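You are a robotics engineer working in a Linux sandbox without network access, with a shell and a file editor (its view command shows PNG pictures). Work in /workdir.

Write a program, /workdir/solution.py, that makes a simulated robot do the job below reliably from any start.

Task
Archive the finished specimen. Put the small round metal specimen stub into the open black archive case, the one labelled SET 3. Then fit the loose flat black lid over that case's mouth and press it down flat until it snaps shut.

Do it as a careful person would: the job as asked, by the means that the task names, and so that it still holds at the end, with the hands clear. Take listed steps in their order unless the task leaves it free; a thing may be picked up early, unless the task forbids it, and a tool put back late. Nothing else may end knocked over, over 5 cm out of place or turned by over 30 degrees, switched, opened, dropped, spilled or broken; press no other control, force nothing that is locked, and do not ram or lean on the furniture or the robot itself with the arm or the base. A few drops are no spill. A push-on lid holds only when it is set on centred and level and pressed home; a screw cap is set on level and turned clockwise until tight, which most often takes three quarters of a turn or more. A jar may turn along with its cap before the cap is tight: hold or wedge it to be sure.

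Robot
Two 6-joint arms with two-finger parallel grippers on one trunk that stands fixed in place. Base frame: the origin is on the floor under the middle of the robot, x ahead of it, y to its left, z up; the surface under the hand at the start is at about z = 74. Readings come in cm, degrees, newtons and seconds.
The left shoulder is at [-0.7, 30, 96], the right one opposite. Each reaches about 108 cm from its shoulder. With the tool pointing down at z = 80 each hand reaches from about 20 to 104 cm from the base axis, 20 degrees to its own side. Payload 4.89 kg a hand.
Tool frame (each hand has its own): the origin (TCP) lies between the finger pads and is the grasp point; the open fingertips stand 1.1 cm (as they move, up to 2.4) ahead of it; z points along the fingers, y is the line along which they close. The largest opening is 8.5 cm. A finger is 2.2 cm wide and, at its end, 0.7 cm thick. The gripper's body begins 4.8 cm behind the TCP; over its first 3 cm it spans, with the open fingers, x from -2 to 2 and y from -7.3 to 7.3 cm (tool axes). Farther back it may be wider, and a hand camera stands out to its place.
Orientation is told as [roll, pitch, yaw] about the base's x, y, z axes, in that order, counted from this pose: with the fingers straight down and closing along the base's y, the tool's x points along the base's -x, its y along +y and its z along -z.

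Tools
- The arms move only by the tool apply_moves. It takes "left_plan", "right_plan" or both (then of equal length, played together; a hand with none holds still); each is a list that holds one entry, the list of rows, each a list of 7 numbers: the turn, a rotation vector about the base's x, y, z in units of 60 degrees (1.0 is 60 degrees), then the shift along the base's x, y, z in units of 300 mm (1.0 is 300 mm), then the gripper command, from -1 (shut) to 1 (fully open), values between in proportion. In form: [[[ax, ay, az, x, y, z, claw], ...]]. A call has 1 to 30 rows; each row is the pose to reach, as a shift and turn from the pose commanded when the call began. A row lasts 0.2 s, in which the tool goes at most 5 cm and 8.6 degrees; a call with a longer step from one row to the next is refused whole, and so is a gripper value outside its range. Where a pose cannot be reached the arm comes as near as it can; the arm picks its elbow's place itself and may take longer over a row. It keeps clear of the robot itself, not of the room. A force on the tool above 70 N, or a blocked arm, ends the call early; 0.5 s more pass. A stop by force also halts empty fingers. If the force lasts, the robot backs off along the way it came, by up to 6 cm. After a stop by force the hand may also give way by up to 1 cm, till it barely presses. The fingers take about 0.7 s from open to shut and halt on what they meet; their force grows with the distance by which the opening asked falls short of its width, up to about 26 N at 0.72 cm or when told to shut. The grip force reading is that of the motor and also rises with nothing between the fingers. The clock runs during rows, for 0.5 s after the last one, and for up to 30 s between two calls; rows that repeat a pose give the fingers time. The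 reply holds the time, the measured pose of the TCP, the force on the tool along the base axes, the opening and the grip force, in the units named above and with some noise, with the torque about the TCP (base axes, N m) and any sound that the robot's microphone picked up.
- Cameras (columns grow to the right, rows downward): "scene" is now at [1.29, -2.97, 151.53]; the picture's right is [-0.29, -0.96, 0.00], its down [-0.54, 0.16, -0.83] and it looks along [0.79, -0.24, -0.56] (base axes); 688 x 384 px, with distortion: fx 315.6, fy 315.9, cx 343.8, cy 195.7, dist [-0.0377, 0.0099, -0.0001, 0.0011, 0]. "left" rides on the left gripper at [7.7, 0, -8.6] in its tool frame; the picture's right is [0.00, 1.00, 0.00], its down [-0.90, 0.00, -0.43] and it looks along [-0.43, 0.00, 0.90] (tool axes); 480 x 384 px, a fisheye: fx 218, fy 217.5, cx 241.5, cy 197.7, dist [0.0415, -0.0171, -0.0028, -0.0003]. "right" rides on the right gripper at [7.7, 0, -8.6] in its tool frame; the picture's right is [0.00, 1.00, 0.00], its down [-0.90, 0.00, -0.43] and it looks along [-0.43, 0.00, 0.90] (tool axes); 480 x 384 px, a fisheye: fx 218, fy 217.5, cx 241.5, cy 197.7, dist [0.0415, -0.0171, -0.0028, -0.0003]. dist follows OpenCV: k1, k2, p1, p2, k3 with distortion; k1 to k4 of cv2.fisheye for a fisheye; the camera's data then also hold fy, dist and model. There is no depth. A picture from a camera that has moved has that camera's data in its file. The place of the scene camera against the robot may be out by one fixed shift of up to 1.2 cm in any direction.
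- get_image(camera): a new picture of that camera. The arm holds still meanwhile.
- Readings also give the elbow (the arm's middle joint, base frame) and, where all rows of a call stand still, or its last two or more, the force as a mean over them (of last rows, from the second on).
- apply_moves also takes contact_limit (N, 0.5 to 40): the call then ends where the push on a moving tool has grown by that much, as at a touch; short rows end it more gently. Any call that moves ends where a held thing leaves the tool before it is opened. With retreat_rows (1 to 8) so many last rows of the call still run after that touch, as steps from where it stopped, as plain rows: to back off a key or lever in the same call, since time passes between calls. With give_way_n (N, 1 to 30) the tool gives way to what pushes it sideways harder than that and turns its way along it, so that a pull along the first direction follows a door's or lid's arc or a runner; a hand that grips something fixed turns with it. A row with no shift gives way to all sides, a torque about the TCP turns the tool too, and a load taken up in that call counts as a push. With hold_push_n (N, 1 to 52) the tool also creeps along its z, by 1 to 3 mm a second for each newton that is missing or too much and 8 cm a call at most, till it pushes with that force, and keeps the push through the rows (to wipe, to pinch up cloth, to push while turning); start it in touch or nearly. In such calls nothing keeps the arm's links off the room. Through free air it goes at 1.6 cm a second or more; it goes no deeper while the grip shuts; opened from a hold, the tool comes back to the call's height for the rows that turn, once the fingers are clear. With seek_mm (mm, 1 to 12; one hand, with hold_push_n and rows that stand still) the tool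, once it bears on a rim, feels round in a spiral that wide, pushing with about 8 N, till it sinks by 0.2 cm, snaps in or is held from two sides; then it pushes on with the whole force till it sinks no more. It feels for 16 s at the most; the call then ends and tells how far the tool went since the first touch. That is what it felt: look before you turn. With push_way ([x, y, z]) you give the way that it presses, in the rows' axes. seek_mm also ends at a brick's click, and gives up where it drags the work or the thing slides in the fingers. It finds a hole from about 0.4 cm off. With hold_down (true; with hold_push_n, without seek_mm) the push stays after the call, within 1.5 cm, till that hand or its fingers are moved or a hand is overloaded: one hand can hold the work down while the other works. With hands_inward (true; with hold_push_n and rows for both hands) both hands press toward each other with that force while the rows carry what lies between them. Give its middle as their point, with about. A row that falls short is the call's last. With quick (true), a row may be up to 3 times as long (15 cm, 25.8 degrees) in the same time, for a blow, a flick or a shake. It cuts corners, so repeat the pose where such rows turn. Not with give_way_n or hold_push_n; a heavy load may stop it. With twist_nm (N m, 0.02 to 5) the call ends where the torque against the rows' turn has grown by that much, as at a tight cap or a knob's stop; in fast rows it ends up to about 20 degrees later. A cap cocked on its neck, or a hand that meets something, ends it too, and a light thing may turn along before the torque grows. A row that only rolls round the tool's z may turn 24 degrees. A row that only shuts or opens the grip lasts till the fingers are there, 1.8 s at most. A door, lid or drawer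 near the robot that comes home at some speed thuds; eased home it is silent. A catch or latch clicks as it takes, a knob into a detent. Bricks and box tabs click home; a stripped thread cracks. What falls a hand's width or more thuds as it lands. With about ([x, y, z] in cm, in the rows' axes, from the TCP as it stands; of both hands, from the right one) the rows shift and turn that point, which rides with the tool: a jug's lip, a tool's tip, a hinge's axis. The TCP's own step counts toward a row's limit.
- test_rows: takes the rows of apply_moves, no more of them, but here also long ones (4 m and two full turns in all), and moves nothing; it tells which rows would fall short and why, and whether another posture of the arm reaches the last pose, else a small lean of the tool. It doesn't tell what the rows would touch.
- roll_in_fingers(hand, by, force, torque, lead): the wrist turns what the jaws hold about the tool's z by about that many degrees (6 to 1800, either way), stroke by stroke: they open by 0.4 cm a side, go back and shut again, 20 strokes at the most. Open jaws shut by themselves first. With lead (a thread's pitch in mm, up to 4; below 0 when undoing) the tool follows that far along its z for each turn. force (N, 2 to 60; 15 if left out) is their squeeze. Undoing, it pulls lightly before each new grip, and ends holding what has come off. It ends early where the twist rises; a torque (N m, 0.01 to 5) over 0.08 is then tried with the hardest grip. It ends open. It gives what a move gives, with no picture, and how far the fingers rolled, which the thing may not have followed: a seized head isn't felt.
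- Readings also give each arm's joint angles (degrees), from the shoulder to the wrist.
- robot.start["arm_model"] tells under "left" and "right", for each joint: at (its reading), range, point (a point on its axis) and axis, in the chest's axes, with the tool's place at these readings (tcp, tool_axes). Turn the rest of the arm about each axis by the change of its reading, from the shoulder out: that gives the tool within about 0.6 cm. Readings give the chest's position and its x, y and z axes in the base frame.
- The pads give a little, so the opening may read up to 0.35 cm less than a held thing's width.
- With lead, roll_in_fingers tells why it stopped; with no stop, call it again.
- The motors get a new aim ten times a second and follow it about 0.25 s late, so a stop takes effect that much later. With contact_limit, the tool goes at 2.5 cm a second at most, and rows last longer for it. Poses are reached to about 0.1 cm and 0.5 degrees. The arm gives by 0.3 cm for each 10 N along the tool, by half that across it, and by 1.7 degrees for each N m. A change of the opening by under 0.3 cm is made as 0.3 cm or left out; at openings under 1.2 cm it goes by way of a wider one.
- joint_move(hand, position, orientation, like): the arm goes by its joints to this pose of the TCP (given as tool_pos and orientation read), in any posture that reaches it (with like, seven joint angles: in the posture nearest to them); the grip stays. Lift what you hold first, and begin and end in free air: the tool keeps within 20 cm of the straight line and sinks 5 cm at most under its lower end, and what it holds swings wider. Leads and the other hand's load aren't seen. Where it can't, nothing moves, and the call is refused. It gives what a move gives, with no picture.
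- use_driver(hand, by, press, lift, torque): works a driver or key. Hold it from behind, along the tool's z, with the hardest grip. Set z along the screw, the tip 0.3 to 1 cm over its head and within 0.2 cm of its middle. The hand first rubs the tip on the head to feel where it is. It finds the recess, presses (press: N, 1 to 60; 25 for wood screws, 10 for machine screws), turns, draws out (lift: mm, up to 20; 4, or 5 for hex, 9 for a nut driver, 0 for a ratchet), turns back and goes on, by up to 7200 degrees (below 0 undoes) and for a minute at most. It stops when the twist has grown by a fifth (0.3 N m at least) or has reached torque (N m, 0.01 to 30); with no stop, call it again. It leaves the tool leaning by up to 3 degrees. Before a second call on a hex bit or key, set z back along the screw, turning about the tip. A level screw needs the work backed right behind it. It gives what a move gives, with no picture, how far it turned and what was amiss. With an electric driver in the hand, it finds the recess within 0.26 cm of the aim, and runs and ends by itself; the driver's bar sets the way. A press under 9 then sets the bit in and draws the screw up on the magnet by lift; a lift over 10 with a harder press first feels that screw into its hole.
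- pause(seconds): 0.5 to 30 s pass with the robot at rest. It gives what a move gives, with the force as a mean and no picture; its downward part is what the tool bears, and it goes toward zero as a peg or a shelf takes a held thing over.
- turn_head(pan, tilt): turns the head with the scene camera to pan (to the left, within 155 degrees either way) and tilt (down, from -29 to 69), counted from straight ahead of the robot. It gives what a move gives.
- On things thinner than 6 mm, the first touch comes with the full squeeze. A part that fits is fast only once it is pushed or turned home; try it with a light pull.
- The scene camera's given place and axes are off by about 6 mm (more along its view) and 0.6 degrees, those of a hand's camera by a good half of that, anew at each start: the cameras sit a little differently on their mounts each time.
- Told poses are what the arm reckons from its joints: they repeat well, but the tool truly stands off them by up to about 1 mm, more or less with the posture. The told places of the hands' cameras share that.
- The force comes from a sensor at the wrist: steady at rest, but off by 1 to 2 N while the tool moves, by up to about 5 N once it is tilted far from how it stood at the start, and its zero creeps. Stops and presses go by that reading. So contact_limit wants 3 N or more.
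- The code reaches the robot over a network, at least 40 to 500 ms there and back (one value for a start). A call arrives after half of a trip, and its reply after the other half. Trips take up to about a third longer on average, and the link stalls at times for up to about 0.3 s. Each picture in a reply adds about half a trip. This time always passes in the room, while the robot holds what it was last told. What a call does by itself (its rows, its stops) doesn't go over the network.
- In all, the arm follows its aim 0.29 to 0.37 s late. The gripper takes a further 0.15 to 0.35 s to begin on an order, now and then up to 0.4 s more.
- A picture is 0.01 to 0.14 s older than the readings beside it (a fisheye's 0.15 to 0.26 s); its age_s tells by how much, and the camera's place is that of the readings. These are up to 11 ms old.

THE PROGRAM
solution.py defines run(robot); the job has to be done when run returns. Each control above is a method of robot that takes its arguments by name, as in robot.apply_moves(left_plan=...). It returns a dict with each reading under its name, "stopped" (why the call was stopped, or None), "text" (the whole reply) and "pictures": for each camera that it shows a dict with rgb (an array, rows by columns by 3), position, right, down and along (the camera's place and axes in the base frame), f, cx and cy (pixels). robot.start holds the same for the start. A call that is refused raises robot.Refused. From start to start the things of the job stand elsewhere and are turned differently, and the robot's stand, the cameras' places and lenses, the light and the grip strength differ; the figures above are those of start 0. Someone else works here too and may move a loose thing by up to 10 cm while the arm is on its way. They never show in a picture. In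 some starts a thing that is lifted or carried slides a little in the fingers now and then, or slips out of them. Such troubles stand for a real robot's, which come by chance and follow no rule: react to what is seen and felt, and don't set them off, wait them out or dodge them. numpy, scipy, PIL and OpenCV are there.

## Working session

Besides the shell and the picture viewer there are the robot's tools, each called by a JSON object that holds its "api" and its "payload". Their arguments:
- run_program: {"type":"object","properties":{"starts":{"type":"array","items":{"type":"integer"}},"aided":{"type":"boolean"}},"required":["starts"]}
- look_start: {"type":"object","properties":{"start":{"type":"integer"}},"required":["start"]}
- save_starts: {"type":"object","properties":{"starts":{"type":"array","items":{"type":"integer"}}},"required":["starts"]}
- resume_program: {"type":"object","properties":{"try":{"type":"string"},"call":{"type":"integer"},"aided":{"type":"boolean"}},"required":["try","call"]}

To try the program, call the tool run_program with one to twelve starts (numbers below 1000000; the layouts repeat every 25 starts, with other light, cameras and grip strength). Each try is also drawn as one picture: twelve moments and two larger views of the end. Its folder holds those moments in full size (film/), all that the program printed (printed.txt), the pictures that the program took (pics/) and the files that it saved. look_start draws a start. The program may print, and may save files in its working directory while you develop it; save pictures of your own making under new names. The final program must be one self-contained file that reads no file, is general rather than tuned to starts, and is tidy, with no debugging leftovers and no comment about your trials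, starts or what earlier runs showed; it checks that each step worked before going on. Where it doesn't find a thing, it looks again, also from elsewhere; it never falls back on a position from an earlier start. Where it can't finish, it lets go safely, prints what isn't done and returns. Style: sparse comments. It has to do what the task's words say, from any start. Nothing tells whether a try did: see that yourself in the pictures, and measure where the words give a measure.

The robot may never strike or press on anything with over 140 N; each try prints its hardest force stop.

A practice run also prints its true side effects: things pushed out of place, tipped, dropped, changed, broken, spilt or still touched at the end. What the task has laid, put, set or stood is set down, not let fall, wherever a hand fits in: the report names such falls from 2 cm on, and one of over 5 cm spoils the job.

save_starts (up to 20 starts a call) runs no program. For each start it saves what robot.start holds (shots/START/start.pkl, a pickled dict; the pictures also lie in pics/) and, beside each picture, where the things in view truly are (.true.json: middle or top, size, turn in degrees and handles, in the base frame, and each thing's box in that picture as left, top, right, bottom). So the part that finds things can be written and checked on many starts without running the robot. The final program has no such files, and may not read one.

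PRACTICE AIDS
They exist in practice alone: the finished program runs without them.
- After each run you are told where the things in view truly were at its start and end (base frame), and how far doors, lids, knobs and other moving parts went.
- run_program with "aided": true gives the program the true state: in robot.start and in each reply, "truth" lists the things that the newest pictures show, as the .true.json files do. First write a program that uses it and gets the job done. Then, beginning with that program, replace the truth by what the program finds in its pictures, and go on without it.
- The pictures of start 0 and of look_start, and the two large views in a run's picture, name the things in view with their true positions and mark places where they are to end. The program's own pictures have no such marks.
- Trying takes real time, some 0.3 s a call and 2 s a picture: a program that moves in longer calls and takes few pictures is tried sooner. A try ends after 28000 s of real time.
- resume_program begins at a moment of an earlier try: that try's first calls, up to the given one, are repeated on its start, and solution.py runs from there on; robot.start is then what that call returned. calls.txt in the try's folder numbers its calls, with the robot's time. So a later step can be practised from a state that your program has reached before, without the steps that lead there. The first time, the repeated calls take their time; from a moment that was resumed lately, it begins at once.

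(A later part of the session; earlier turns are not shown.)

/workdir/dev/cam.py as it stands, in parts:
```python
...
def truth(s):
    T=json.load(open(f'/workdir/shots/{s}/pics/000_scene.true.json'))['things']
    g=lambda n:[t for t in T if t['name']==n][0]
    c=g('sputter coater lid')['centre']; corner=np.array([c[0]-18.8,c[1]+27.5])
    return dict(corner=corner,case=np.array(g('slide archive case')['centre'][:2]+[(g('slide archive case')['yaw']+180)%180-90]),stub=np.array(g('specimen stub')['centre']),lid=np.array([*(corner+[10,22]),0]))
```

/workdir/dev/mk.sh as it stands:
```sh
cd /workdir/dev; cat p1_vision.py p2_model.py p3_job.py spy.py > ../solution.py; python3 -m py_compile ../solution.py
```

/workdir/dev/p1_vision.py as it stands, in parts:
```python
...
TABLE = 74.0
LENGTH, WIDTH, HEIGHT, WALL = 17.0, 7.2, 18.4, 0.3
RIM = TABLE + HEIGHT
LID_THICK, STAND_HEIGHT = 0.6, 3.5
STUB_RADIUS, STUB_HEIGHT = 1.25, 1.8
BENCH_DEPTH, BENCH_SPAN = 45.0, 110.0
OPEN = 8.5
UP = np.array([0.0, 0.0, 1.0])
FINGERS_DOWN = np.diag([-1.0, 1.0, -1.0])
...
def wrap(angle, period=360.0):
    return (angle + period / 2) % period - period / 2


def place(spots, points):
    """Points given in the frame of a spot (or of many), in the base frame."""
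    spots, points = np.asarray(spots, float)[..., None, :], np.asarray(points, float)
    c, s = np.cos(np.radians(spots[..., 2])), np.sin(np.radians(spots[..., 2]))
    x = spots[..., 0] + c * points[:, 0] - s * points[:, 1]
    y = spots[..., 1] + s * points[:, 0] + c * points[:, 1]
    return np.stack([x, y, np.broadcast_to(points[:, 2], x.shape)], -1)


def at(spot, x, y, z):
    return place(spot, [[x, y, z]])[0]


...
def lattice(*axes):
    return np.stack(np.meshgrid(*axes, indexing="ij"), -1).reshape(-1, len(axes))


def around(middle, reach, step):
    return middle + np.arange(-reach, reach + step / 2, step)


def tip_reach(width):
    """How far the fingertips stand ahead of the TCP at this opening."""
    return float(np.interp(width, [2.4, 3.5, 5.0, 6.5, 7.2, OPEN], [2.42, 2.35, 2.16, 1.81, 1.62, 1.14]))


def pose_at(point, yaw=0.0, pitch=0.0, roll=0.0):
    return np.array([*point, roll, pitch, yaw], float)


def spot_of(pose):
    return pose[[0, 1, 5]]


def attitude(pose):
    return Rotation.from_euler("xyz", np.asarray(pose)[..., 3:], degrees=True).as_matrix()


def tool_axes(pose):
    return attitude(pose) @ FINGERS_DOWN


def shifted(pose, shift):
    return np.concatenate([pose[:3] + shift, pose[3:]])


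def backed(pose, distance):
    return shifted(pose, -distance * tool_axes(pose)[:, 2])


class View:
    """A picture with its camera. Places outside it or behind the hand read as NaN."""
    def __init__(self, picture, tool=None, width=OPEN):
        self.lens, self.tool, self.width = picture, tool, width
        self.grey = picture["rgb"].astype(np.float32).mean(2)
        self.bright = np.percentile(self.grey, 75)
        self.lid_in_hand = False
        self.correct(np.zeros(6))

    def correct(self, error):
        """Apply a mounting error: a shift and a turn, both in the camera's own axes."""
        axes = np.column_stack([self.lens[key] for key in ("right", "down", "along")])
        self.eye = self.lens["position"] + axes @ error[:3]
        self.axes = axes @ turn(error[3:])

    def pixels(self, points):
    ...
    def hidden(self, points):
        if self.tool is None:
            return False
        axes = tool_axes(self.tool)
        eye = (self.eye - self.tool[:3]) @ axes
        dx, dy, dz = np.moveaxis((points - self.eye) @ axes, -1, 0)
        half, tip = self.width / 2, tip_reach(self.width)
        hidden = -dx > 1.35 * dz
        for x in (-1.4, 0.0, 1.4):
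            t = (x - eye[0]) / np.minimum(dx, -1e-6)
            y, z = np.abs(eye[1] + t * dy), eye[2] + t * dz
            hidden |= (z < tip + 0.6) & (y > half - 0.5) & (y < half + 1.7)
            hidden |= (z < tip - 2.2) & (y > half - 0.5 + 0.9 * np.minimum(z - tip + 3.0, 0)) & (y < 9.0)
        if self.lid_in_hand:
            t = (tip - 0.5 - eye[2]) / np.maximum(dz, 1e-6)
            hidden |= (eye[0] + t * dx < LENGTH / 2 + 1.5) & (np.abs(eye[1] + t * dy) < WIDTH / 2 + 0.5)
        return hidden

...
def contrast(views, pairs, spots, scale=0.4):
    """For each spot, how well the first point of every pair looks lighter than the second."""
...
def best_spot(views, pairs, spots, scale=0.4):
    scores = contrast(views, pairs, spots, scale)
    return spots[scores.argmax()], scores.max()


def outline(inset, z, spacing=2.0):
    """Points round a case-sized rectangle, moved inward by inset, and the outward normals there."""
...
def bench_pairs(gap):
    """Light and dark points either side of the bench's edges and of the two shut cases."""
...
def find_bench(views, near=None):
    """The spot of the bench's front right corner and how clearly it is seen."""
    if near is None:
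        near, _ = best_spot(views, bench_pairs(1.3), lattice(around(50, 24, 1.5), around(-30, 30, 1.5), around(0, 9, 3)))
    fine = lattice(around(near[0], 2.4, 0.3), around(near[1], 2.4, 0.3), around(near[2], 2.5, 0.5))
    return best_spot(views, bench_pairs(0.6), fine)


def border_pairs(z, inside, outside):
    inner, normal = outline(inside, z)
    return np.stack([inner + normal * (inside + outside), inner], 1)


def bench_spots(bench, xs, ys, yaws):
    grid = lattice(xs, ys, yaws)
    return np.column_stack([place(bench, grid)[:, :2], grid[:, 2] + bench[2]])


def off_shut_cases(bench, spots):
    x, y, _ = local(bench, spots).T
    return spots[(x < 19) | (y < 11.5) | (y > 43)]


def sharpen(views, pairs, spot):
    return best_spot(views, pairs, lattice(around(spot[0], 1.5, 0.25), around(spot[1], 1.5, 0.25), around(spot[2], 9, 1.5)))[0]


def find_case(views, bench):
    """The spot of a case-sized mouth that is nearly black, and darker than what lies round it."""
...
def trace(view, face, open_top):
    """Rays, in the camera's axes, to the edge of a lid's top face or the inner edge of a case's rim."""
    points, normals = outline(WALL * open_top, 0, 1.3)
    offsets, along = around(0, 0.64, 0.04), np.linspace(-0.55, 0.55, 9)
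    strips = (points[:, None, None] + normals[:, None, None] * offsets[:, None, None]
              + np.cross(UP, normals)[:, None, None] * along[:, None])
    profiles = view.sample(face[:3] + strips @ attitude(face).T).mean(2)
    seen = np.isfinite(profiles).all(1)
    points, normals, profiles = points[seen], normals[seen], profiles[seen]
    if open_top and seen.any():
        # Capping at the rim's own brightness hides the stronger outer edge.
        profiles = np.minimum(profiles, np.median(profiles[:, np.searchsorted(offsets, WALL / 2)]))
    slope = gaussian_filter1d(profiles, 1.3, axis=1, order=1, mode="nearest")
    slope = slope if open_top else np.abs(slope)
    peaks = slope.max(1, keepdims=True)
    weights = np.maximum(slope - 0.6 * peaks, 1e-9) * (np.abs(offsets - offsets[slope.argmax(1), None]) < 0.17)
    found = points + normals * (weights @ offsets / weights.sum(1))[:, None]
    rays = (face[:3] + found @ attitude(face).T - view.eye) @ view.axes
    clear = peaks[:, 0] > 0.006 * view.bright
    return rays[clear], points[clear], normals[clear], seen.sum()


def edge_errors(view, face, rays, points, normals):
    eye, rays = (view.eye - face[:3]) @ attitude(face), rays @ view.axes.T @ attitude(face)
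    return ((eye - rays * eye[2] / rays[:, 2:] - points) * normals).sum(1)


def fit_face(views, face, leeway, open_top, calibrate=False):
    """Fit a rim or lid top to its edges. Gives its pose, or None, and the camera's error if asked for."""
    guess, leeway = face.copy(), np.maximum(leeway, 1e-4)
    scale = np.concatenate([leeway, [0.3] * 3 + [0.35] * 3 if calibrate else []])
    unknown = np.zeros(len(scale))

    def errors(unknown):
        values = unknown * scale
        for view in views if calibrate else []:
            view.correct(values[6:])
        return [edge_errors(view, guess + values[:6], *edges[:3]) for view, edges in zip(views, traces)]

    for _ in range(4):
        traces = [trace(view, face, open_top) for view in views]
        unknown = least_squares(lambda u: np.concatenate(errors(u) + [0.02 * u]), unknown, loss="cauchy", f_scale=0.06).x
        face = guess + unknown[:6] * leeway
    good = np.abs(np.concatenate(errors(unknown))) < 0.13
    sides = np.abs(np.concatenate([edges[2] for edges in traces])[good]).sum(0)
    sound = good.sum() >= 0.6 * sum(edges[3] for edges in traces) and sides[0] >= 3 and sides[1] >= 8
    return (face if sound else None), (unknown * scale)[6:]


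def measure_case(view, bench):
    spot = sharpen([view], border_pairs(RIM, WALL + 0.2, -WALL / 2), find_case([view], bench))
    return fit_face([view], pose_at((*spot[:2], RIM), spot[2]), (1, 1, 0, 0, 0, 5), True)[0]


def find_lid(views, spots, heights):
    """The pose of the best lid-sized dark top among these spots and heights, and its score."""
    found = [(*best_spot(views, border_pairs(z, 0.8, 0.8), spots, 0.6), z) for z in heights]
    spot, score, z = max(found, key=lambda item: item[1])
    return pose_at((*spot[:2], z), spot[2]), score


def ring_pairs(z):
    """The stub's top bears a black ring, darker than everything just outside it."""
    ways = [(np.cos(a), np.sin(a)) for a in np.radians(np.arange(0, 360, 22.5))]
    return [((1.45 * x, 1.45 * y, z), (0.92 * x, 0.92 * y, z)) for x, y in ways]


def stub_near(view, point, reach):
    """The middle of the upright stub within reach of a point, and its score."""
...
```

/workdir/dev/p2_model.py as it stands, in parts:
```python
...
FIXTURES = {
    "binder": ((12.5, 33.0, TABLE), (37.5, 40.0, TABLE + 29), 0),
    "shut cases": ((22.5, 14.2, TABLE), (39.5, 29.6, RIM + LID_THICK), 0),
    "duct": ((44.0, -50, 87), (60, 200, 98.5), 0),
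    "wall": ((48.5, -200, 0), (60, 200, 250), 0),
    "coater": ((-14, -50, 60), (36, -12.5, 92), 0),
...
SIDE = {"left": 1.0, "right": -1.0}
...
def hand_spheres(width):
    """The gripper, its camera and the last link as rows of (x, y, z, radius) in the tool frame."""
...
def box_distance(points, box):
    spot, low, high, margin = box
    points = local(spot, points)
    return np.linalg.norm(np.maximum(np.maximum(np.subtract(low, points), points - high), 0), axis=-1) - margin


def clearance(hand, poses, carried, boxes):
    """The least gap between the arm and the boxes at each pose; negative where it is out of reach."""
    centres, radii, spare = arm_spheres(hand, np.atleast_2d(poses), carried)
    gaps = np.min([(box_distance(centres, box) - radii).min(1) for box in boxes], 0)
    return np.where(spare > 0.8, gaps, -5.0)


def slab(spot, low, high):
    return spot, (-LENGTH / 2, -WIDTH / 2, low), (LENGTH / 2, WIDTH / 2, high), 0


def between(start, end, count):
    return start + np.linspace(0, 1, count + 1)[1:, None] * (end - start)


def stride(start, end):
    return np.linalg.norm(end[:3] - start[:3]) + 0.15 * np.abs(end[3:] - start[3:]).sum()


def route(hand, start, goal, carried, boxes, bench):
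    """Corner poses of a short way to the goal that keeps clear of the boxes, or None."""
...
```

View /workdir/pics/o.png

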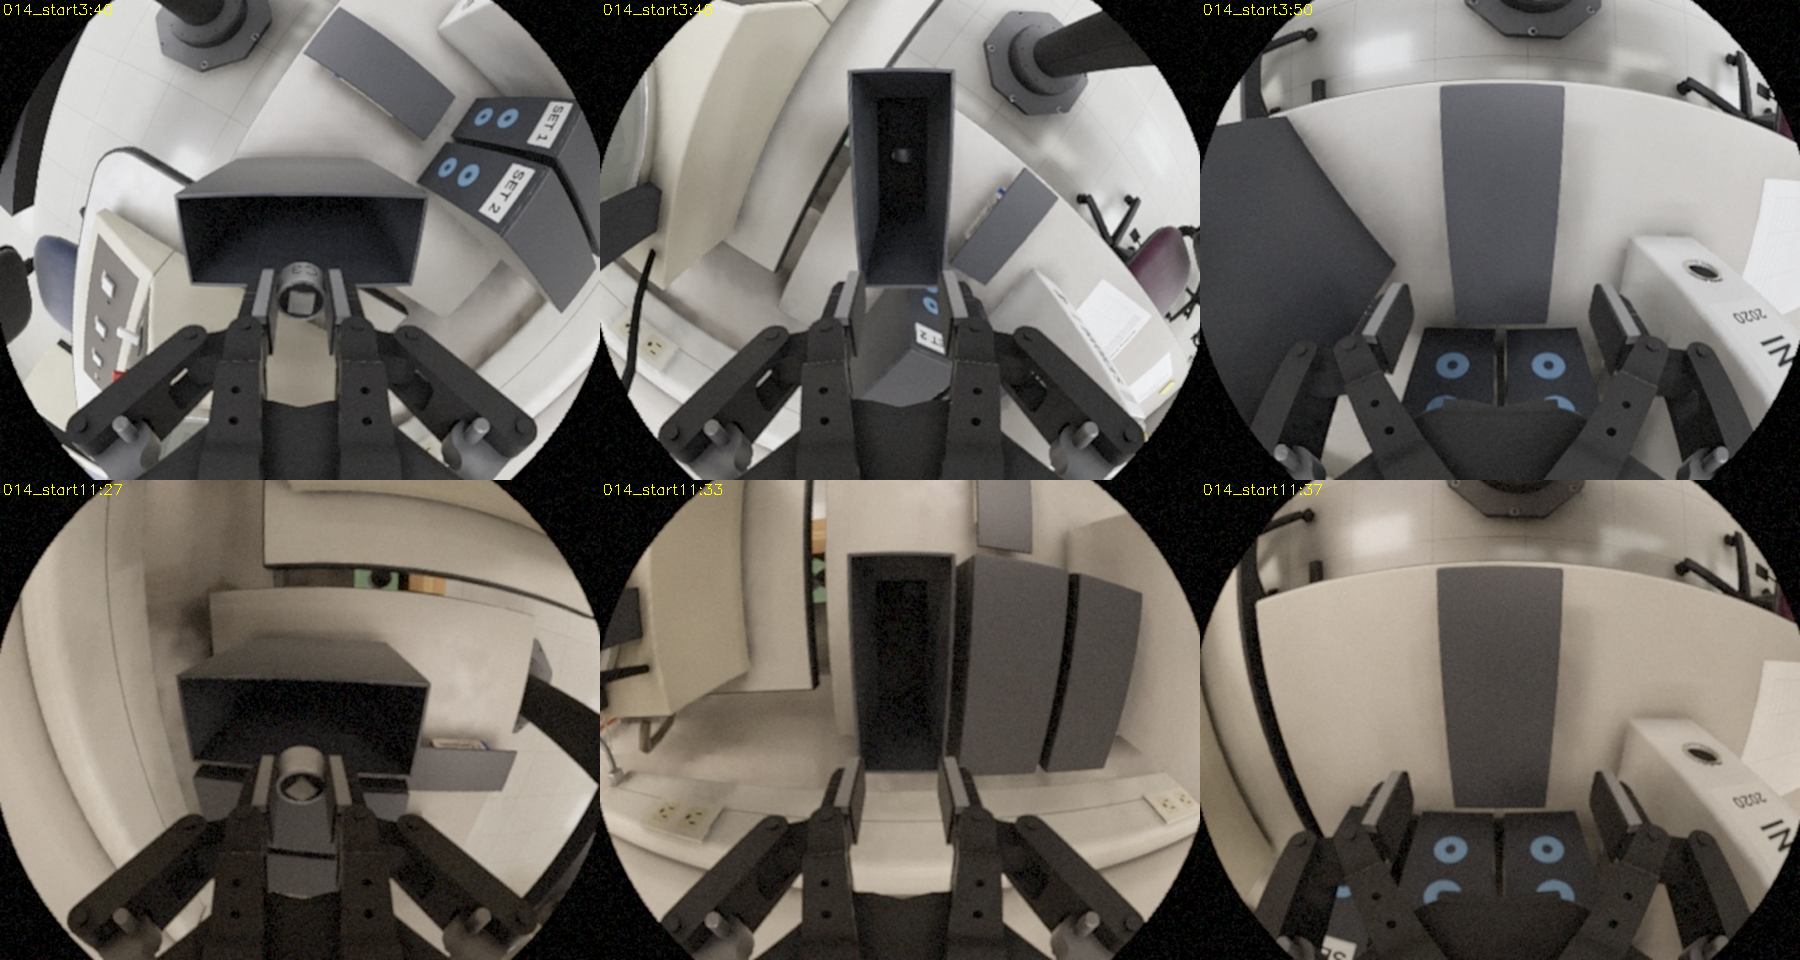

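```bash
cd /workdir/dev; python3 - <<'E'
s=open('p1_vision.py').read()
def rep(a,b):
    global s
    assert a in s, a
    s=s.replace(a,b)
rep('''    """Points given in the frame of a spot (or of many), in the base frame."""
    spots, points = np.asarray(spots, float)[..., None, :], np.asarray(points, float)
''','''    """Points given in the frame of a spot or pose (or of many), in the base frame."""
    spots, points = np.asarray(spots, float), np.asarray(points, float)
    if spots.shape[-1] == 6:
        return spots[..., None, :3] + points @ np.swapaxes(attitude(spots), -1, -2)
    spots = spots[..., None, :]
''')
rep('''def tool_axes(pose):''','''def compose(pose, inner):
    """A pose that is given in the frame of another, in the base frame."""
    angles = Rotation.from_matrix(attitude(pose) @ attitude(inner)).as_euler("xyz", degrees=True)
    return np.concatenate([pose[:3] + inner[..., :3] @ attitude(pose).T, angles], -1)


def inverse(pose):
    angles = Rotation.from_matrix(attitude(pose).T).as_euler("xyz", degrees=True)
    return np.concatenate([-pose[:3] @ attitude(pose), angles])


def tool_axes(pose):''')
rep('''        self.lid_in_hand = False
''','''        self.held_lid = None
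''')
rep('''        if self.lid_in_hand:
            t = (tip - 0.5 - eye[2]) / np.maximum(dz, 1e-6)
            hidden |= (eye[0] + t * dx < LENGTH / 2 + 1.5) & (np.abs(eye[1] + t * dy) < WIDTH / 2 + 0.5)
''','''        if self.held_lid is not None:
            eye, rays = (self.eye - self.held_lid[:3]) @ attitude(self.held_lid), (points - self.eye) @ attitude(self.held_lid)
            x, y, _ = np.moveaxis(eye - rays * eye[2] / np.minimum(rays[..., 2:], -1e-6), -1, 0)
            hidden |= (np.abs(x) < LENGTH / 2 + 1.5) & (np.abs(y) < WIDTH / 2 + 0.5)
''')
rep('''    points, normals = outline(WALL * open_top, 0, 1.3)
''','''    points, normals = outline(WALL * open_top, 0, 1.3)
    if not open_top:
        # Where the camera sees the lid's side, the outline is that side's lower edge.
        points[:, 2] -= LID_THICK * ((((view.eye - face[:3]) @ attitude(face) - points) * normals).sum(1) > 0)
''')
rep('''    slope = slope if open_top else np.abs(slope)
''','')
rep('''    clear = peaks[:, 0] > 0.006 * view.bright
    return rays[clear], points[clear], normals[clear], seen.sum()''','''    clear = peaks[:, 0] > (0.006 if open_top else 0.025) * view.bright
    return rays[clear], points[clear], normals[clear], seen.sum() if open_top else clear.sum()''')
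rep('''    return ((eye - rays * eye[2] / rays[:, 2:] - points) * normals).sum(1)''','''    return ((eye - rays * (eye[2] - points[:, 2:]) / rays[:, 2:] - points) * normals).sum(1)''')
rep('''def ring_pairs(z):''','''def measure_held_lid(view, guess):
    """The pose of the gripped lid's top face in the hand's frame, or None."""
    slides = lattice(around(0, 8, 0.25), [0], around(0, 0.3, 0.3), [0], around(0, 18, 2), [0])
    faces = compose(compose(view.tool, guess), slides)
    scores = contrast([view], border_pairs(0, 0.25, 0.25), faces) - 0.002 * np.abs(slides).sum(1)
    face, _ = fit_face([view], faces[scores.argmax()], (1, 0.1, 0.3, 0.3, 3, 0.5), False)
    return None if face is None else compose(inverse(view.tool), face)


def ring_pairs(z):''')
rep('''        return [edge_errors(view, guess + values[:6], *edges[:3]) for view, edges in zip(views, traces)]''','''        return [edge_errors(view, compose(guess, values[:6]), *edges[:3]) for view, edges in zip(views, traces)]''')
rep('''        face = guess + unknown[:6] * leeway
''','''        face = compose(guess, unknown[:6] * leeway)
''')
rep('''    guess, leeway = face.copy(), np.maximum(leeway, 1e-4)''','''    guess, leeway = face, np.maximum(leeway, 1e-4)''')
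open('p1_vision.py','w').write(s)

s=open('p2_model.py').read()
rep('''def between(start''','''def walls(spot):
    a, b = LENGTH / 2, WIDTH / 2
    corners = [((-a, y, TABLE), (a, y + WALL, RIM)) for y in (-b, b - WALL)]
    corners += [((x, -b, TABLE), (x + WALL, b, RIM)) for x in (-a, a - WALL)]
    return [(spot, low, high, 0) for low, high in corners]


def between(start''')
open('p2_model.py','w').write(s)
E
cat > p3_job.py <<'E'


STUB_OPENING = 5.2
STUB_LEVEL = TABLE + STUB_HEIGHT / 2
LID_LEVELS = (TABLE + STAND_HEIGHT + LID_THICK, TABLE + LID_THICK)
LID_BITE = 0.48
GRIP_WIDTHS = {"stub": (1.5, 3.3), "lid": (6.75, 7.5)}
PARKING = {"left": (12, 72, 114), "right": (12, 6, 116)}
OTHER = {"left": "right", "right": "left"}
VIEWPOINTS = (("left", 26, 58, 113), ("left", 10, 56, 104), ("left", 22, 84, 110),
              ("right", 5, 40, 104), ("right", 12, 22, 110), ("right", 14, 4, 112))


class Mishap(Exception):
    """A step failed; the caller may look again and retry."""


class Arms:
    """Moves the hands round the known obstacles and takes their pictures."""

    def __init__(self, robot):
        self.robot, self.state = robot, robot.start
        self.opening = {hand: OPEN for hand in SIDE}
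        self.load = {hand: None for hand in SIDE}
        self.mount = {hand: np.zeros(6) for hand in SIDE}
        self.bench = self.case = self.lid = self.held_lid = self.perch = None

    def pose(self, hand):
        return np.array([*self.state[hand + "_tool_pos"], *self.state[hand + "_orientation"]])

    def width(self, hand):
        return self.state[hand + "_width"]

    def view(self, camera, picture):
        if camera == "scene":
            return View(picture)
        view = View(picture, self.pose(camera), self.width(camera))
        view.correct(self.mount[camera])
        return view

    def look(self, camera):
        return self.view(camera, self.robot.get_image(camera=camera)["pictures"][camera])

    def boxes(self, *without):
        boxes = {name: (self.bench, *box) for name, box in FIXTURES.items()}
        if self.case is not None:
            boxes["case"] = slab(spot_of(self.case), TABLE, RIM + LID_THICK)
        if self.lid is not None:
            boxes["lid"] = slab(spot_of(self.lid), TABLE, self.lid[2])
        return [box for name, box in boxes.items() if name not in without]

    def shape(self, hand):
        width = self.width(hand)
        spheres = hand_spheres(width)
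        if self.load[hand] == "stub":
            return np.vstack([spheres, (0, 0, tip_reach(width) - 0.4, 1.6)])
        if self.load[hand] == "lid":
            edges = place(self.held_lid, lattice(np.linspace(-8.1, 8.1, 7), [-3.2, 3.2], [-0.3])) @ FINGERS_DOWN
            return np.vstack([spheres, np.column_stack([edges, np.full(len(edges), 0.5)])])
        return spheres

    def choose(self, hand, poses, costs=0.0, shape=None, need=0.8):
        """The pose with the best balance of clearance and cost, or None if none is clear."""
        gaps = clearance(hand, np.array(poses), self.shape(hand) if shape is None else shape, self.boxes())
        return pick(poses, gaps, costs, need)

    def play(self, hand, poses, **options):
        start = self.pose(hand)
        turns = Rotation.from_matrix(attitude(poses) @ attitude(start).T).as_rotvec(degrees=True)
        claw = np.full(len(poses), 2 * self.opening[hand] / OPEN - 1)
        rows = np.column_stack([turns / 60, (poses[:, :3] - start[:3]) / 30, claw])
        reply = self.state = self.robot.apply_moves(**{hand + "_plan": [rows.tolist()]}, **options)
        load = self.load[hand]
        if load and reply["stopped"]:
            self.state = self.robot.pause(seconds=1.0)
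        if load and not GRIP_WIDTHS[load][0] < self.width(hand) < GRIP_WIDTHS[load][1]:
            self.load[hand] = None
            self.dropped(load, self.pose(hand))
            raise Mishap(f"the {load} slipped out of the {hand} hand")
        if "leant on" in reply["text"]:
            raise Mishap(f"the {hand} arm touched something")
        return reply

    def dropped(self, thing, pose):
        pass

    def move(self, hand, goal):
        step = 3.0 if self.load[hand] else 4.4
        for _ in range(2):
            start = self.pose(hand)
            count = int(1.6 * max(np.linalg.norm(goal[:3] - start[:3]) / step, np.abs(goal[3:] - start[3:]).sum() / 7.5)) + 2
            ease = (1 - np.cos(np.linspace(0, np.pi, count + 1)[1:, None])) / 2
            for poses in np.array_split(start + ease * (goal - start), (count + 29) // 30):
                if self.play(hand, poses)["stopped"]:
                    raise Mishap(f"the {hand} arm was stopped on its way")
            if stride(self.pose(hand), goal) < 0.6:
                return
        raise Mishap(f"the {hand} arm did not get where it was sent")

    def travel(self, hand, goal):
        if goal is None:
            raise Mishap(f"no clear pose for the {hand} hand")
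        self.perch = None
        way = route(hand, self.pose(hand), goal, self.shape(hand), self.boxes(), self.bench)
        if way is None:
            raise Mishap(f"no clear way for the {hand} hand")
        for corner in way:
            if stride(self.pose(hand), corner) > 0.4:
                self.move(hand, corner)
        self.perch = hand, goal

    def back_off(self):
        """Return to where the last planned way ended, which is in free air."""
        perch, self.perch = self.perch, None
        if perch is not None and stride(self.pose(perch[0]), perch[1]) > 0.6:
            self.move(*perch)

    def settle(self, hand, goal, tolerance):
        for _ in range(4):
            self.move(hand, goal)
            if np.linalg.norm(self.pose(hand)[:2] - goal[:2]) < tolerance:
                break

    def feel(self, hand, goal, step=0.25):
        """Go slowly to the goal and tell whether a touch ended the move first."""
        start = self.pose(hand)
        poses = between(start, goal, min(30, int(stride(start, goal) / step) + 1))
        return bool(self.play(hand, poses, contact_limit=3.5)["stopped"])

    def stay(self, hand, rows, **options):
        return self.play(hand, np.array([self.pose(hand)] * rows), **options)

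    def fingers(self, hand, opening):
        if opening != self.opening[hand]:
            self.opening[hand], self.load[hand] = opening, None
            self.stay(hand, 2)

    def grasp(self, hand, thing):
        before = self.opening[hand]
        self.fingers(hand, 0.0)
        low, high = GRIP_WIDTHS[thing]
        if not low < self.width(hand) < high:
            self.fingers(hand, before)
            raise Mishap(f"the {hand} hand missed the {thing}")
        self.load[hand] = thing

    def hover(self, hand, point, yaw=None):
        """Bring the hand to a viewpoint, or as near to it as the arm and the room allow."""
        offsets = lattice([0, -4, -8, -14], [0, -4, 4], [0, 3, 7, 14])
        poses = [pose_at(point + offset, self.bench[2] if yaw is None else yaw) for offset in offsets]
        self.travel(hand, self.choose(hand, poses, 0.2 * np.abs(offsets).sum(1)))
        return self.look(hand)

    def park(self, hand):
        self.travel(hand, pose_at(at(self.bench, *PARKING[hand]), self.bench[2]))


def pick(options, gaps, costs, need):
    merit = np.where(gaps > need, np.minimum(gaps, 3.0) - costs, -np.inf)
    return options[merit.argmax()] if np.isfinite(merit.max()) else None


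class Job(Arms):
    stub = lost_at = None
    stored = shut = False

    def dropped(self, thing, pose):
        self.lost_at = pose[:3]

    def survey(self):
        views = [self.view(camera, picture) for camera, picture in self.robot.start["pictures"].items()]
        self.bench, score = find_bench(views)
        if score < 0.15:
            raise Mishap("the bench was not found")
        for hand in SIDE:
            if self.pose(hand)[2] < 119:
                self.move(hand, shifted(self.pose(hand), UP * (120 - self.pose(hand)[2])))
        left = self.hover("left", at(self.bench, *VIEWPOINTS[0][1:]))
        right = [self.hover("right", at(self.bench, x, y, 116)) for x, y in ((12, 22), (22, 7))]
        self.bench, score = find_bench([left] + right, self.bench)
        spot = find_case(right + views[:1], self.bench)
        self.case = pose_at((*spot[:2], RIM), spot[2])
        self.lid, lid_score = find_lid(right, self.lid_spots(), LID_LEVELS)
        log("bench", self.bench, score, "case", self.case, "lid", self.lid, lid_score)
        self.stub = self.spot_stub(left)
        self.calibrate(right[1])

    def lid_spots(self):
        return off_shut_cases(self.bench, bench_spots(self.bench, np.arange(0, BENCH_DEPTH), np.arange(0, 40), np.arange(-90, 90, 7.5)))

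    def look_into_case(self):
        """Measure the case from straight above its mouth."""
        for height in (10, 10, 14, 7):
            yaw = wrap(self.case[5], 180)
            view = self.hover("right", at((*self.case[:2], yaw), 3, 0, RIM + height), yaw)
            case = measure_case(view, self.bench)
            log("into", case)
            if case is None:
                spot = find_case([view, self.hover("right", at(self.bench, 20, 10, 116))], self.bench)
                self.case = pose_at((*spot[:2], RIM), spot[2])
                continue
            steady, self.case = np.linalg.norm(case[:2] - self.case[:2]) < 1.5, case
            if steady:
                return view
        raise Mishap("the open case was not found")

    def calibrate(self, far):
        """Find the right camera's mounting error from views of the rim with the wrist turned."""
        views = [self.look_into_case()]
        for side in (-90, 90):
            poses = [pose_at(at((*self.case[:2], self.case[5] + side), 5, 0, RIM + z), wrap(self.case[5] + side)) for z in (9, 13, 18)]
            pose = self.choose("right", poses, np.arange(3) * 0.3, need=1.5)
            if pose is not None and abs(pose[5]) < 135:
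                self.travel("right", pose)
                views.append(self.look("right"))
        case, error = fit_face(views + [far], self.case, (1, 1, 0, 0, 0, 5), True, calibrate=True)
        log("calibrated", len(views), case, error)
        if case is not None:
            self.case, self.mount["right"] = case, error

    def spot_stub(self, view):
        spots = bench_spots(self.bench, np.arange(1, BENCH_DEPTH, 0.4), np.arange(1, BENCH_SPAN, 0.4), [0])
        free = np.min([box_distance(np.column_stack([spots[:, :2], np.full(len(spots), STUB_LEVEL)]), box) for box in self.boxes()], 0)
        spot, score = best_spot([view], ring_pairs(TABLE + STUB_HEIGHT), spots[free > 1.0])
        log("spot stub", spot, score)
        return np.array([*spot[:2], STUB_LEVEL]) if score > 0.45 else None

    def search_stub(self):
        for hand, *point in VIEWPOINTS:
            self.park(OTHER[hand])
            self.fingers(hand, OPEN)
            stub = self.spot_stub(self.hover(hand, at(self.bench, *point)))
            if stub is not None:
                return stub
        raise Mishap("the stub was not found")

    def stub_grasp(self, hand, need):
        poses, costs = [], []
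        for yaw, pitch in lattice(np.arange(-120, 121, 15), [0, -10, 10, -20, 20, -30]):
            bite = (STUB_HEIGHT / 2 - 0.3 - 1.1 * abs(np.sin(np.radians(pitch)))) / np.cos(np.radians(pitch))
            poses.append(backed(pose_at(self.stub, yaw, pitch), tip_reach(2 * STUB_RADIUS) - bite))
            costs.append(0.03 * abs(pitch) + 0.003 * abs(yaw))
        return self.choose(hand, poses, np.array(costs), hand_spheres(STUB_OPENING), need)

    def stub_hand(self):
        for hand, need in (("right", 1.5), ("left", 0.6), ("right", 0.3)):
            grasp = self.stub_grasp(hand, need)
            if grasp is not None:
                return hand, grasp
        raise Mishap("no hand can get at the stub")

    def pick_stub(self):
        for _ in range(4):
            hand, grasp = self.stub_hand()
            self.park(OTHER[hand])
            self.fingers(hand, STUB_OPENING)
            self.travel(hand, backed(grasp, 6))
            seen, score = stub_near(self.look(hand), self.stub, 11)
            log("stub near", seen, score)
            if score < 0.6:
                self.stub = None
                raise Mishap("the stub is not where it was seen")
            shift, self.stub = seen - self.stub, seen
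            if np.linalg.norm(shift) < 0.8:
                break
        else:
            raise Mishap("the stub does not stay in one place")
        grasp = shifted(grasp, shift)
        self.move(hand, backed(grasp, 3.6))
        if self.feel(hand, grasp, 0.4):
            raise Mishap("a finger met something beside the stub")
        self.grasp(hand, "stub")
        self.stub_offset = (self.stub - grasp[:3]) @ attitude(grasp)
        self.perch = None
        self.move(hand, shifted(grasp, 2 * UP))

    def set_stub_down(self, hand):
        """Set the stub down in front of the binder, where both hands reach it."""
        held = self.pose(hand)
        options = lattice([6.0], [42.0, 45.0, 39.0], [0, -30, -60, -90, 30])
        poses = [pose_at(at(self.bench, x, y, STUB_LEVEL), yaw, held[4]) for x, y, yaw in options]
        poses = [shifted(pose, -attitude(pose) @ self.stub_offset) for pose in poses]
        goal = self.choose(hand, poses, 0.003 * np.abs(options[:, 2] - held[5]) + 0.1 * np.abs(options[:, 1] - 42))
        self.travel(hand, None if goal is None else shifted(goal, 2 * UP))
        if not self.feel(hand, shifted(goal, -0.8 * UP), 0.15):
            raise Mishap("the stub did not touch the bench")
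        self.fingers(hand, 4.5)
        self.stub, self.perch = goal[:3] + attitude(goal) @ self.stub_offset, None
        self.move(hand, backed(self.pose(hand), 6))

    def insertion(self):
        """The deepest clear pose in the case, with the fingers closing along its length."""
        tilts = [0, -4, 4, -8, 8, -12, 12]
        options = lattice([-90, 90], tilts, tilts, [0, 1.5, 3, 4.5, 6], [0, -1, 1, -2.5, 2.5])
        poses = np.array([pose_at(at(spot_of(self.case), along, 0, RIM - 3 + rise + 0.07 * max(abs(pitch), abs(roll))),
                                  wrap(self.case[5] + side), pitch, roll) for side, pitch, roll, rise, along in options])
        poses[:, :3] += 4.4 * tool_axes(poses)[:, :, 2]
        costs = 0.06 * np.abs(options[:, 1:3]).sum(1) + 0.35 * options[:, 3] + 0.2 * np.abs(options[:, 4]) + 0.002 * np.abs(poses[:, 5])
        shape, gaps = np.vstack([hand_spheres(3.6), self.shape("right")[-1]]), []
        for back in (0, 3, 6, 10):
            stage = poses - back * np.pad(tool_axes(poses)[:, :, 2], ((0, 0), (0, 3)))
            fits = (clearance("right", stage, shape, walls(spot_of(self.case))) > 0.55) & (np.abs(poses[:, 5]) < 135)
            gaps.append(np.where(fits, clearance("right", stage, shape, self.boxes("case")), -9))
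        goal = pick(poses, np.min(gaps, 0), costs, 0.0)
        if goal is None:
            raise Mishap("the hand cannot get into the case")
        return goal

    def case_is_steady(self, tolerance):
        case = measure_case(self.look("right"), self.bench)
        log("case check", case)
        if case is None:
            return False
        steady = np.linalg.norm(case[:2] - self.case[:2]) < tolerance and abs(wrap(case[5] - self.case[5], 180)) < 3
        if not steady:
            self.case = case
        return steady

    def insert_stub(self):
        goal = self.insertion()
        log("insertion", goal)
        self.travel("right", backed(goal, RIM + 7.5 - goal[2]))
        if not self.case_is_steady(0.4):
            self.look_into_case()
            raise Mishap("the case is not where it was seen")
        if self.feel("right", backed(goal, RIM + 1.5 - goal[2]), 0.5):
            raise Mishap("the hand met the rim")
        if not self.case_is_steady(0.8):
            raise Mishap("the hand is not in the case's mouth")
        self.feel("right", goal, 0.4)
        self.fingers("right", 3.6)
        self.stored = True
        self.back_off()

    def store_stub(self):
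        for _ in range(3):
            if self.stored:
                return
            if not any(self.load.values()):
                if self.stub is None:
                    self.stub = self.search_stub()
                self.pick_stub()
                self.stub = None
            if self.load["left"]:
                self.set_stub_down("left")
            else:
                return self.insert_stub()
        raise Mishap("the stub could not be passed to the right hand")

    def measure_lid(self, view, lid):
        spots = lattice(around(lid[0], 11, 1), around(lid[1], 11, 1), np.arange(-90, 90, 6))
        lid, _ = find_lid([view], off_shut_cases(self.bench, spots), LID_LEVELS)
        spot = sharpen([view], border_pairs(lid[2], 0.25, 0.25), spot_of(lid))
        return fit_face([view], pose_at((*spot[:2], lid[2]), spot[2]), (1, 1, 0.5, 0, 0, 5), False)[0]

    def seat(self):
        return pose_at((*self.case[:2], RIM + LID_THICK), wrap(self.case[5], 180))

    def lid_grip(self):
        """The hand's pose in the lid's frame, leaning back if the wrist needs room over the case."""
        options = lattice([0, -4, -7, -10, -13], [0, -1, -2])
        grips = np.array([backed(pose_at((x, 0, -LID_BITE + 1.1 * np.sin(np.radians(-pitch))), 0, pitch), tip_reach(WIDTH)) for pitch, x in options])
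        gaps = clearance("right", compose(self.seat(), grips), hand_spheres(WIDTH + 0.4), self.boxes("case", "shut cases", "lid"))
        grip = pick(grips, np.minimum(gaps, 1.0), -0.04 * options[:, 0] - 0.25 * options[:, 1], -1.0)
        if grip is None:
            raise Mishap("the hand has no room over the case")
        return grip

    def search_lid(self):
        self.lid = None
        views = [self.hover("right", at(self.bench, x, y, 116)) for x, y in ((12, 22), (22, 7))]
        self.lid, score = find_lid(views, self.lid_spots(), LID_LEVELS)
        log("search lid", self.lid, score)

    def pick_lid(self):
        self.fingers("right", OPEN)
        if self.lid is None:
            self.search_lid()
        for _ in range(4):
            yaw = wrap(self.lid[5], 180)
            lid = self.measure_lid(self.hover("right", at((*self.lid[:2], yaw), 1.5, 0, self.lid[2] + 7), yaw), self.lid)
            log("lid", lid)
            if lid is None:
                self.lid = None
                raise Mishap("the lid is not where it was seen")
            steady, self.lid = np.linalg.norm(lid[:2] - self.lid[:2]) < 1.2, lid
            if steady:
                break
        top = min(LID_LEVELS, key=lambda z: abs(z - lid[2]))
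        grip = self.lid_grip()
        grasp = compose(pose_at((*lid[:2], top), wrap(lid[5], 180)), grip)
        self.settle("right", shifted(grasp, 1.0 * UP), 0.15)
        if self.feel("right", grasp):
            raise Mishap("a finger met something beside the lid")
        self.grasp("right", "lid")
        self.held_lid, self.lid, self.perch = inverse(grip), None, None
        self.move("right", shifted(grasp, 3 * UP))
        log("in hand", self.held_lid, measure_held_lid(self.look("right"), self.held_lid))

    def carry_lid(self, offsets):
        """Bring the lid, level and in line with the case, to the first clear offset from its seat."""
        poses = [compose(compose(self.seat(), pose_at(offset)), inverse(self.held_lid)) for offset in offsets]
        self.travel("right", self.choose("right", poses, 0.15 * np.arange(len(poses)), need=0.5))
        return self.look("right")

    def fit_lid(self):
        view = self.carry_lid(lattice([4, 7, 11], [1, -3], [10, -10])[:, [1, 2, 0]])
        view.held_lid = compose(view.tool, self.held_lid)
        case = measure_case(view, self.bench)
        log("side", case)
        if case is None:
            raise Mishap("the case was not seen beside the lid")
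        self.case = case
        held = measure_held_lid(self.carry_lid([(-4, 0, 2.5), (-4, 0, 5), (-7, 0, 5)]), self.held_lid)
        log("in hand", held)
        if held is None:
            raise Mishap("the lid's place in the hand was not seen")
        self.held_lid = held
        goal = compose(self.seat(), inverse(held))
        self.move("right", shifted(goal, 2 * UP))
        self.perch = "right", shifted(goal, 2.5 * UP)
        self.settle("right", shifted(goal, 0.8 * UP), 0.07)
        if not self.feel("right", shifted(goal, -0.6 * UP), 0.1):
            raise Mishap("the lid did not meet the case")
        log("seat", self.pose("right") - goal)
        for force in (22, 36, 50):
            if "snap" in str(self.stay("right", 6, hold_push_n=force, push_way=[0, 0, -1]).get("heard")):
                self.shut = True
                break
        self.stay("right", 6, hold_push_n=1.5, push_way=[0, 0, -1])
        if not self.shut:
            raise Mishap("the lid did not snap")
        self.fingers("right", WIDTH + 0.4)
        self.move("right", shifted(self.pose("right"), 3 * UP))
        self.perch = None

    def shut_case(self):
        if not self.shut:
            if self.load["right"] is None:
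                self.pick_lid()
            self.fit_lid()

    def attempt(self, step, tries):
        for _ in range(tries):
            try:
                self.back_off()
                return step()
            except (Mishap, self.robot.Refused) as trouble:
                log("MISHAP", trouble)
                print(f"{step.__name__}: {trouble}")
        raise Mishap(f"gave up on {step.__name__}")


def run(robot):
    job = Job(robot)
    try:
        job.attempt(job.survey, 1)
        job.attempt(job.store_stub, 5)
        job.attempt(job.shut_case, 5)
    except Mishap as trouble:
        print(trouble)
    job.back_off()
    job.park("right")
E
bash mk.sh
cat > t6.py <<'E'
exec(open('p1_vision.py').read()); exec(open('p2_model.py').read()); exec(open('p3_job.py').read())
from cam import truth
import pickle,time
def log(*a): pass
np.set_printoptions(precision=2,suppress=True,linewidth=200)
class R: start=pickle.load(open('../shots/0/start.pkl','rb'))
for s in range(25):
    T=truth(s); J=Job(R); J.bench=np.array([*T['corner'],0]); J.case=pose_at((*T['case'][:2],RIM),T['case'][2]); J.state=dict(J.state,right_width=2.4); J.load['right']='stub'
    t=time.time(); g=J.insertion(); t=time.time()-t
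    print(s,g-[*J.case[:2],0,0,0,0],clearance('right',g,hand_spheres(3.6),J.boxes('case')),round(t,1),J.lid_grip())
for run,cs in (('014_start11',(42,45,47)),('014_start3',(55,58,60))):
    r=pickle.load(open(f'../runs/{run}/rec.pkl','rb'))
    for c in cs:
        J.state=r[c-1][2]; t=time.time(); print(run,c,measure_held_lid(J.view('right',r[c][2]['pictures']['right']),pose_at((0,0,-1.14))),time.time()-t)
E
python3 t6.py
```

```text
0 [ -1.59   0.3   91.95  12.     4.   -90.  ] [2.22] 0.7 [ -0.28   0.     1.31   0.   -10.     0.  ]
1 [  0.85  -0.69  85.98 -12.     8.    84.  ] [2.41] 0.7 [0.   0.   1.14 0.   0.   0.  ]
2 [ 0.3  -0.05 85.29 -4.    0.   81.  ] [3.3] 0.7 [0.   0.   1.14 0.   0.   0.  ]
3 [  0.   0.  85.   0.   0. -57.] [7.53] 0.6 [0.   0.   1.14 0.   0.   0.  ]
4 [  0.25  -0.56  85.6    0.     8.   114.  ] [3.24] 0.6 [0.   0.   1.14 0.   0.   0.  ]
5 [ -1.64  -0.43  91.98  12.    -8.   -96.  ] [0.45] 0.6 [-2.2   0.    1.26  0.   -7.    0.  ]
6 [  0.91   0.6   85.98  12.     8.   -90.  ] [0.21] 0.6 [ -0.28   0.     1.31   0.   -10.     0.  ]
7 [ 0.  0. 85.  0.  0. 61.] [3.56] 0.5 [0.   0.   1.14 0.   0.   0.  ]
8 [  0.96  -0.12  85.95 -12.     4.   101.  ] [3.63] 0.6 [0.   0.   1.14 0.   0.   0.  ]
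9 [ 0.  0. 85.  0.  0. 68.] [2.93] 0.6 [0.   0.   1.14 0.   0.   0.  ]
10 [  0.6   -0.33  87.11   8.    -4.   -92.  ] [2.08] 0.6 [0.   0.   1.14 0.   0.   0.  ]
11 [  0.91   0.6   85.98  12.     8.   -90.  ] [0.08] 0.6 [ -0.28   0.     1.31   0.   -10.     0.  ]
12 [ 0.  0. 85.  0.  0. 85.] [6.49] 0.6 [0.   0.   1.14 0.   0.   0.  ]
13 [ 0.  0. 85.  0.  0. 74.] [8.44] 0.6 [0.   0.   1.14 0.   0.   0.  ]
14 [  0.91  -0.11  85.94 -12.     0.    83.  ] [3.17] 0.6 [0.   0.   1.14 0.   0.   0.  ]
15 [  0.   0.  85.   0.   0. -80.] [9.87] 0.6 [0.   0.   1.14 0.   0.   0.  ]
16 [ 0.  0. 85.  0.  0. 64.] [8.82] 0.7 [0.   0.   1.14 0.   0.   0.  ]
17 [ 0.  0. 85.  0.  0. 92.] [3.61] 0.7 [0.   0.   1.14 0.   0.   0.  ]
18 [ 0.  0. 85.  0.  0. 61.] [3.43] 0.7 [0.   0.   1.14 0.   0.   0.  ]
19 [  0.   0.  85.   0.   0. -77.] [9.06] 0.6 [0.   0.   1.14 0.   0.   0.  ]
20 [  0.   0.  85.   0.   0. -50.] [8.05] 0.6 [0.   0.   1.14 0.   0.   0.  ]
21 [ 0.  0. 85.  0.  0. 83.] [3.03] 0.7 [0.   0.   1.14 0.   0.   0.  ]
22 [  0.91   0.6   85.98  12.     8.   -90.  ] [1.19] 0.7 [-0.2   0.    1.26  0.   -7.    0.  ]
23 [  0.   0.  85.   0.   0. -17.] [5.2] 0.7 [0.   0.   1.14 0.   0.   0.  ]
24 [  0.   0.  85.   0.   0. -57.] [5.52] 0.7 [0.   0.   1.14 0.   0.   0.  ]
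014_start11 42 [ 0.09 -0.01 -1.58  0.    0.21  0.12] 0.07022595405578613
014_start11 45 None 0.0894622802734375
014_start11 47 None 0.08970022201538086
014_start3 55 [-0.68 -0.08 -1.74  0.03 -0.35  0.13] 0.08695793151855469
014_start3 58 None 0.09703922271728516
014_start3 60 [-0.65 -0.04 -1.84  0.02  0.01 -0.07] 0.0920257568359375
```

```bash
cd /workdir/dev; cat > h.py <<'E'
exec(open('/workdir/dev/p1_vision.py').read()); exec(open('/workdir/dev/p2_model.py').read()); exec(open('/workdir/dev/p3_job.py').read())
from cam import truth, save
import pickle,time,re,glob
def log(*a): print(*a)
np.set_printoptions(precision=2,suppress=True,linewidth=200)
def rec(run): return pickle.load(open(f'/workdir/runs/{run}/rec.pkl','rb'))
def mount(run):
    m=re.search(r'calibrated.*\] \[(.*)\]',open(f'/workdir/runs/{run}/log.txt').read())
    return np.array(m.group(1).split(),float) if m else np.zeros(6)
def getview(run,c,r=None,cal=True):
    r=r or rec(run); k=c
    while r[k][0]=='get_image': k-=1
    class R: start=r[k][2]
    J=Job(R); cam=r[c][1]['camera']
    if cal: J.mount['right']=mount(run)
    return J.view(cam,r[c][2]['pictures'][cam])
def draw(view,faces,s=2,pts=None):
    im=cv2.resize((255*(view.lens['rgb']/255.)**.6).astype(np.uint8),None,fx=s,fy=s,interpolation=cv2.INTER_CUBIC)
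    for f,col in zip(faces,((255,0,0),(0,255,0),(0,128,255))):
        if f is None: continue
        u,v,_=view.pixels(place(f,outline(0,0,0.7)[0]))
        for a,b in zip(u,v): cv2.circle(im,(int(a*s+s/2),int(b*s+s/2)),1,col,-1)
    return im
E
cat > t7.py <<'E'
exec(open('h.py').read())
for run,cs in (('014_start11',(42,45,47)),('014_start3',(55,58,60))):
  for c in cs:
    view=getview(run,c); guess=pose_at((0,0,-1.14))
    slides = lattice(around(0, 8, 0.25), [0], around(0, 0.3, 0.3), [0], around(0, 18, 2), [0])
    faces = compose(compose(view.tool, guess), slides)
    scores = contrast([view], border_pairs(0, 0.25, 0.25), faces) - 0.002 * np.abs(slides).sum(1)
    t=trace(view,faces[scores.argmax()],False)
    print(run,c,slides[scores.argmax()],scores.max(),np.abs(t[2]).sum(0),measure_held_lid(view,guess))
for run,s in (('013_start0',0),('014_start0',0),('014_start3',3),('014_start11',11)):
    r=rec(run); V=[getview(run,c,r,False) for c in [i for i,x in enumerate(r) if x[0]=='get_image'][:3]]
    C=np.array([*truth(s)['corner'],0])
    for gap in (0.6,0.3,0.15):
        fine=lattice(around(C[0],1.5,.15),around(C[1],1.5,.15),around(0,1.5,.25)); sc=contrast(V,bench_pairs(gap),fine,0.8); w=np.maximum(sc-0.9*sc.max(),0)
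        print(run,gap,fine[sc.argmax()]-C,w@fine/w.sum()-C,sc.max())
E
python3 t7.py
```

```text
014_start11 42 [0.25 0.   0.   0.   0.   0.  ] 0.4131175215244293 [6. 8. 0.] [ 0.04  0.01 -1.38  0.01  0.22  0.17]
014_start11 45 [ -0.75   0.    -0.3    0.   -14.     0.  ] 0.19048410942554472 [6. 0. 0.] None
014_start11 47 [0.  0.  0.3 0.  4.  0. ] 0.29234194412231446 [6. 4. 0.] None
014_start3 55 [-0.75  0.   -0.3   0.   -2.    0.  ] 0.4587400843143463 [ 6. 10.  0.] [-0.53 -0.03 -1.35  0.04 -0.14  0.32]
014_start3 58 [-2.   0.   0.3  0.   0.   0. ] 0.18124364652633668 [2. 5. 0.] None
014_start3 60 [-0.75  0.   -0.3   0.   -4.    0.  ] 0.3275953601837158 [6. 9. 0.] [-0.51  0.01 -1.47  0.02  0.31  0.09]
013_start0 0.6 [ 0.   -0.45  0.25] [-0.05 -0.45  0.17] 0.3459158092737198
013_start0 0.3 [-0.15 -0.45  0.  ] [-0.04 -0.51  0.1 ] 0.265673391520977
013_start0 0.15 [-0.15 -0.6  -0.25] [-0.09 -0.6   0.04] 0.20495248337586722
014_start0 0.6 [ 0.   -0.45  0.25] [-0.04 -0.47  0.17] 0.3434957762559255
014_start0 0.3 [-0.15 -0.45  0.  ] [-0.03 -0.5   0.11] 0.2699843595425288
014_start0 0.15 [-0.15 -0.6   0.  ] [-0.06 -0.59  0.1 ] 0.20621621360381445
014_start3 0.6 [ 0.   -0.15  0.  ] [-0.11 -0.21 -0.04] 0.3250442792971929
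014_start3 0.3 [ 0.  -0.3  0. ] [-0.13 -0.22 -0.12] 0.24700982371966043
014_start3 0.15 [ 0.  -0.3  0. ] [-0.12 -0.25 -0.13] 0.1887643982966741
014_start11 0.6 [ 0.15 -0.75  0.  ] [ 0.12 -0.71 -0.05] 0.30787522345781326
014_start11 0.3 [ 0.15 -0.75  0.  ] [ 0.11 -0.66 -0.11] 0.23826724415024123
014_start11 0.15 [ 0.15 -0.75  0.  ] [ 0.13 -0.71 -0.05] 0.18108494828144708
```

```bash
cd /workdir/dev; cat > t7.py <<'E'
exec(open('h.py').read())
for run,s in (('013_start0',0),('014_start0',0),('014_start3',3),('014_start11',11)):
    r=rec(run); V=[getview(run,c,r) for c in [i for i,x in enumerate(r) if x[0]=='get_image'][1:6]]
    C=np.array([*truth(s)['corner'],0])
    for gap,v in ((0.6,V[:2]),(0.4,V[:2]),(0.4,V)):
        fine=lattice(around(C[0],1.5,.15),around(C[1],1.5,.15),around(0,1.5,.25)); sc=contrast(v,bench_pairs(gap),fine,0.8); w=np.maximum(sc-0.9*sc.max(),0)
        print(run,gap,fine[sc.argmax()]-C,w@fine/w.sum()-C,sc.max())
E
python3 t7.py
```

```text
013_start0 0.6 [ 0.15 -0.45  0.25] [ 0.15 -0.41  0.17] 0.4455563426017761
013_start0 0.4 [ 0.15 -0.45  0.25] [ 0.18 -0.46  0.28] 0.39385180175304413
013_start0 0.4 [ 0.   -0.15 -0.25] [ 0.09 -0.33  0.01] 0.22398292906582357
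014_start0 0.6 [ 0.15 -0.15  0.  ] [ 0.08 -0.16 -0.18] 0.44022493064403534
014_start0 0.4 [ 0.15 -0.15 -0.25] [ 0.11 -0.14 -0.19] 0.40066275000572205
014_start0 0.4 [ 0.   -0.15 -0.25] [-0.01 -0.01 -0.47] 0.22732834182679654
014_start3 0.6 [ 0.15 -0.15  0.25] [ 0.14 -0.16  0.2 ] 0.4315071702003479
014_start3 0.4 [ 0.15 -0.3   0.25] [ 0.1  -0.12  0.09] 0.3709743618965149
014_start3 0.4 [ 0.   -0.15  0.  ] [ 0.1  -0.21  0.12] 0.2922914922237396
014_start11 0.6 [ 0.15 -0.15  0.  ] [ 0.21 -0.33  0.23] 0.42797738313674927
014_start11 0.4 [ 0.15 -0.3   0.  ] [ 0.21 -0.35  0.23] 0.3814976215362549
014_start11 0.4 [ 0.15 -0.3   0.  ] [ 0.13 -0.27  0.01] 0.21121479012072086
```

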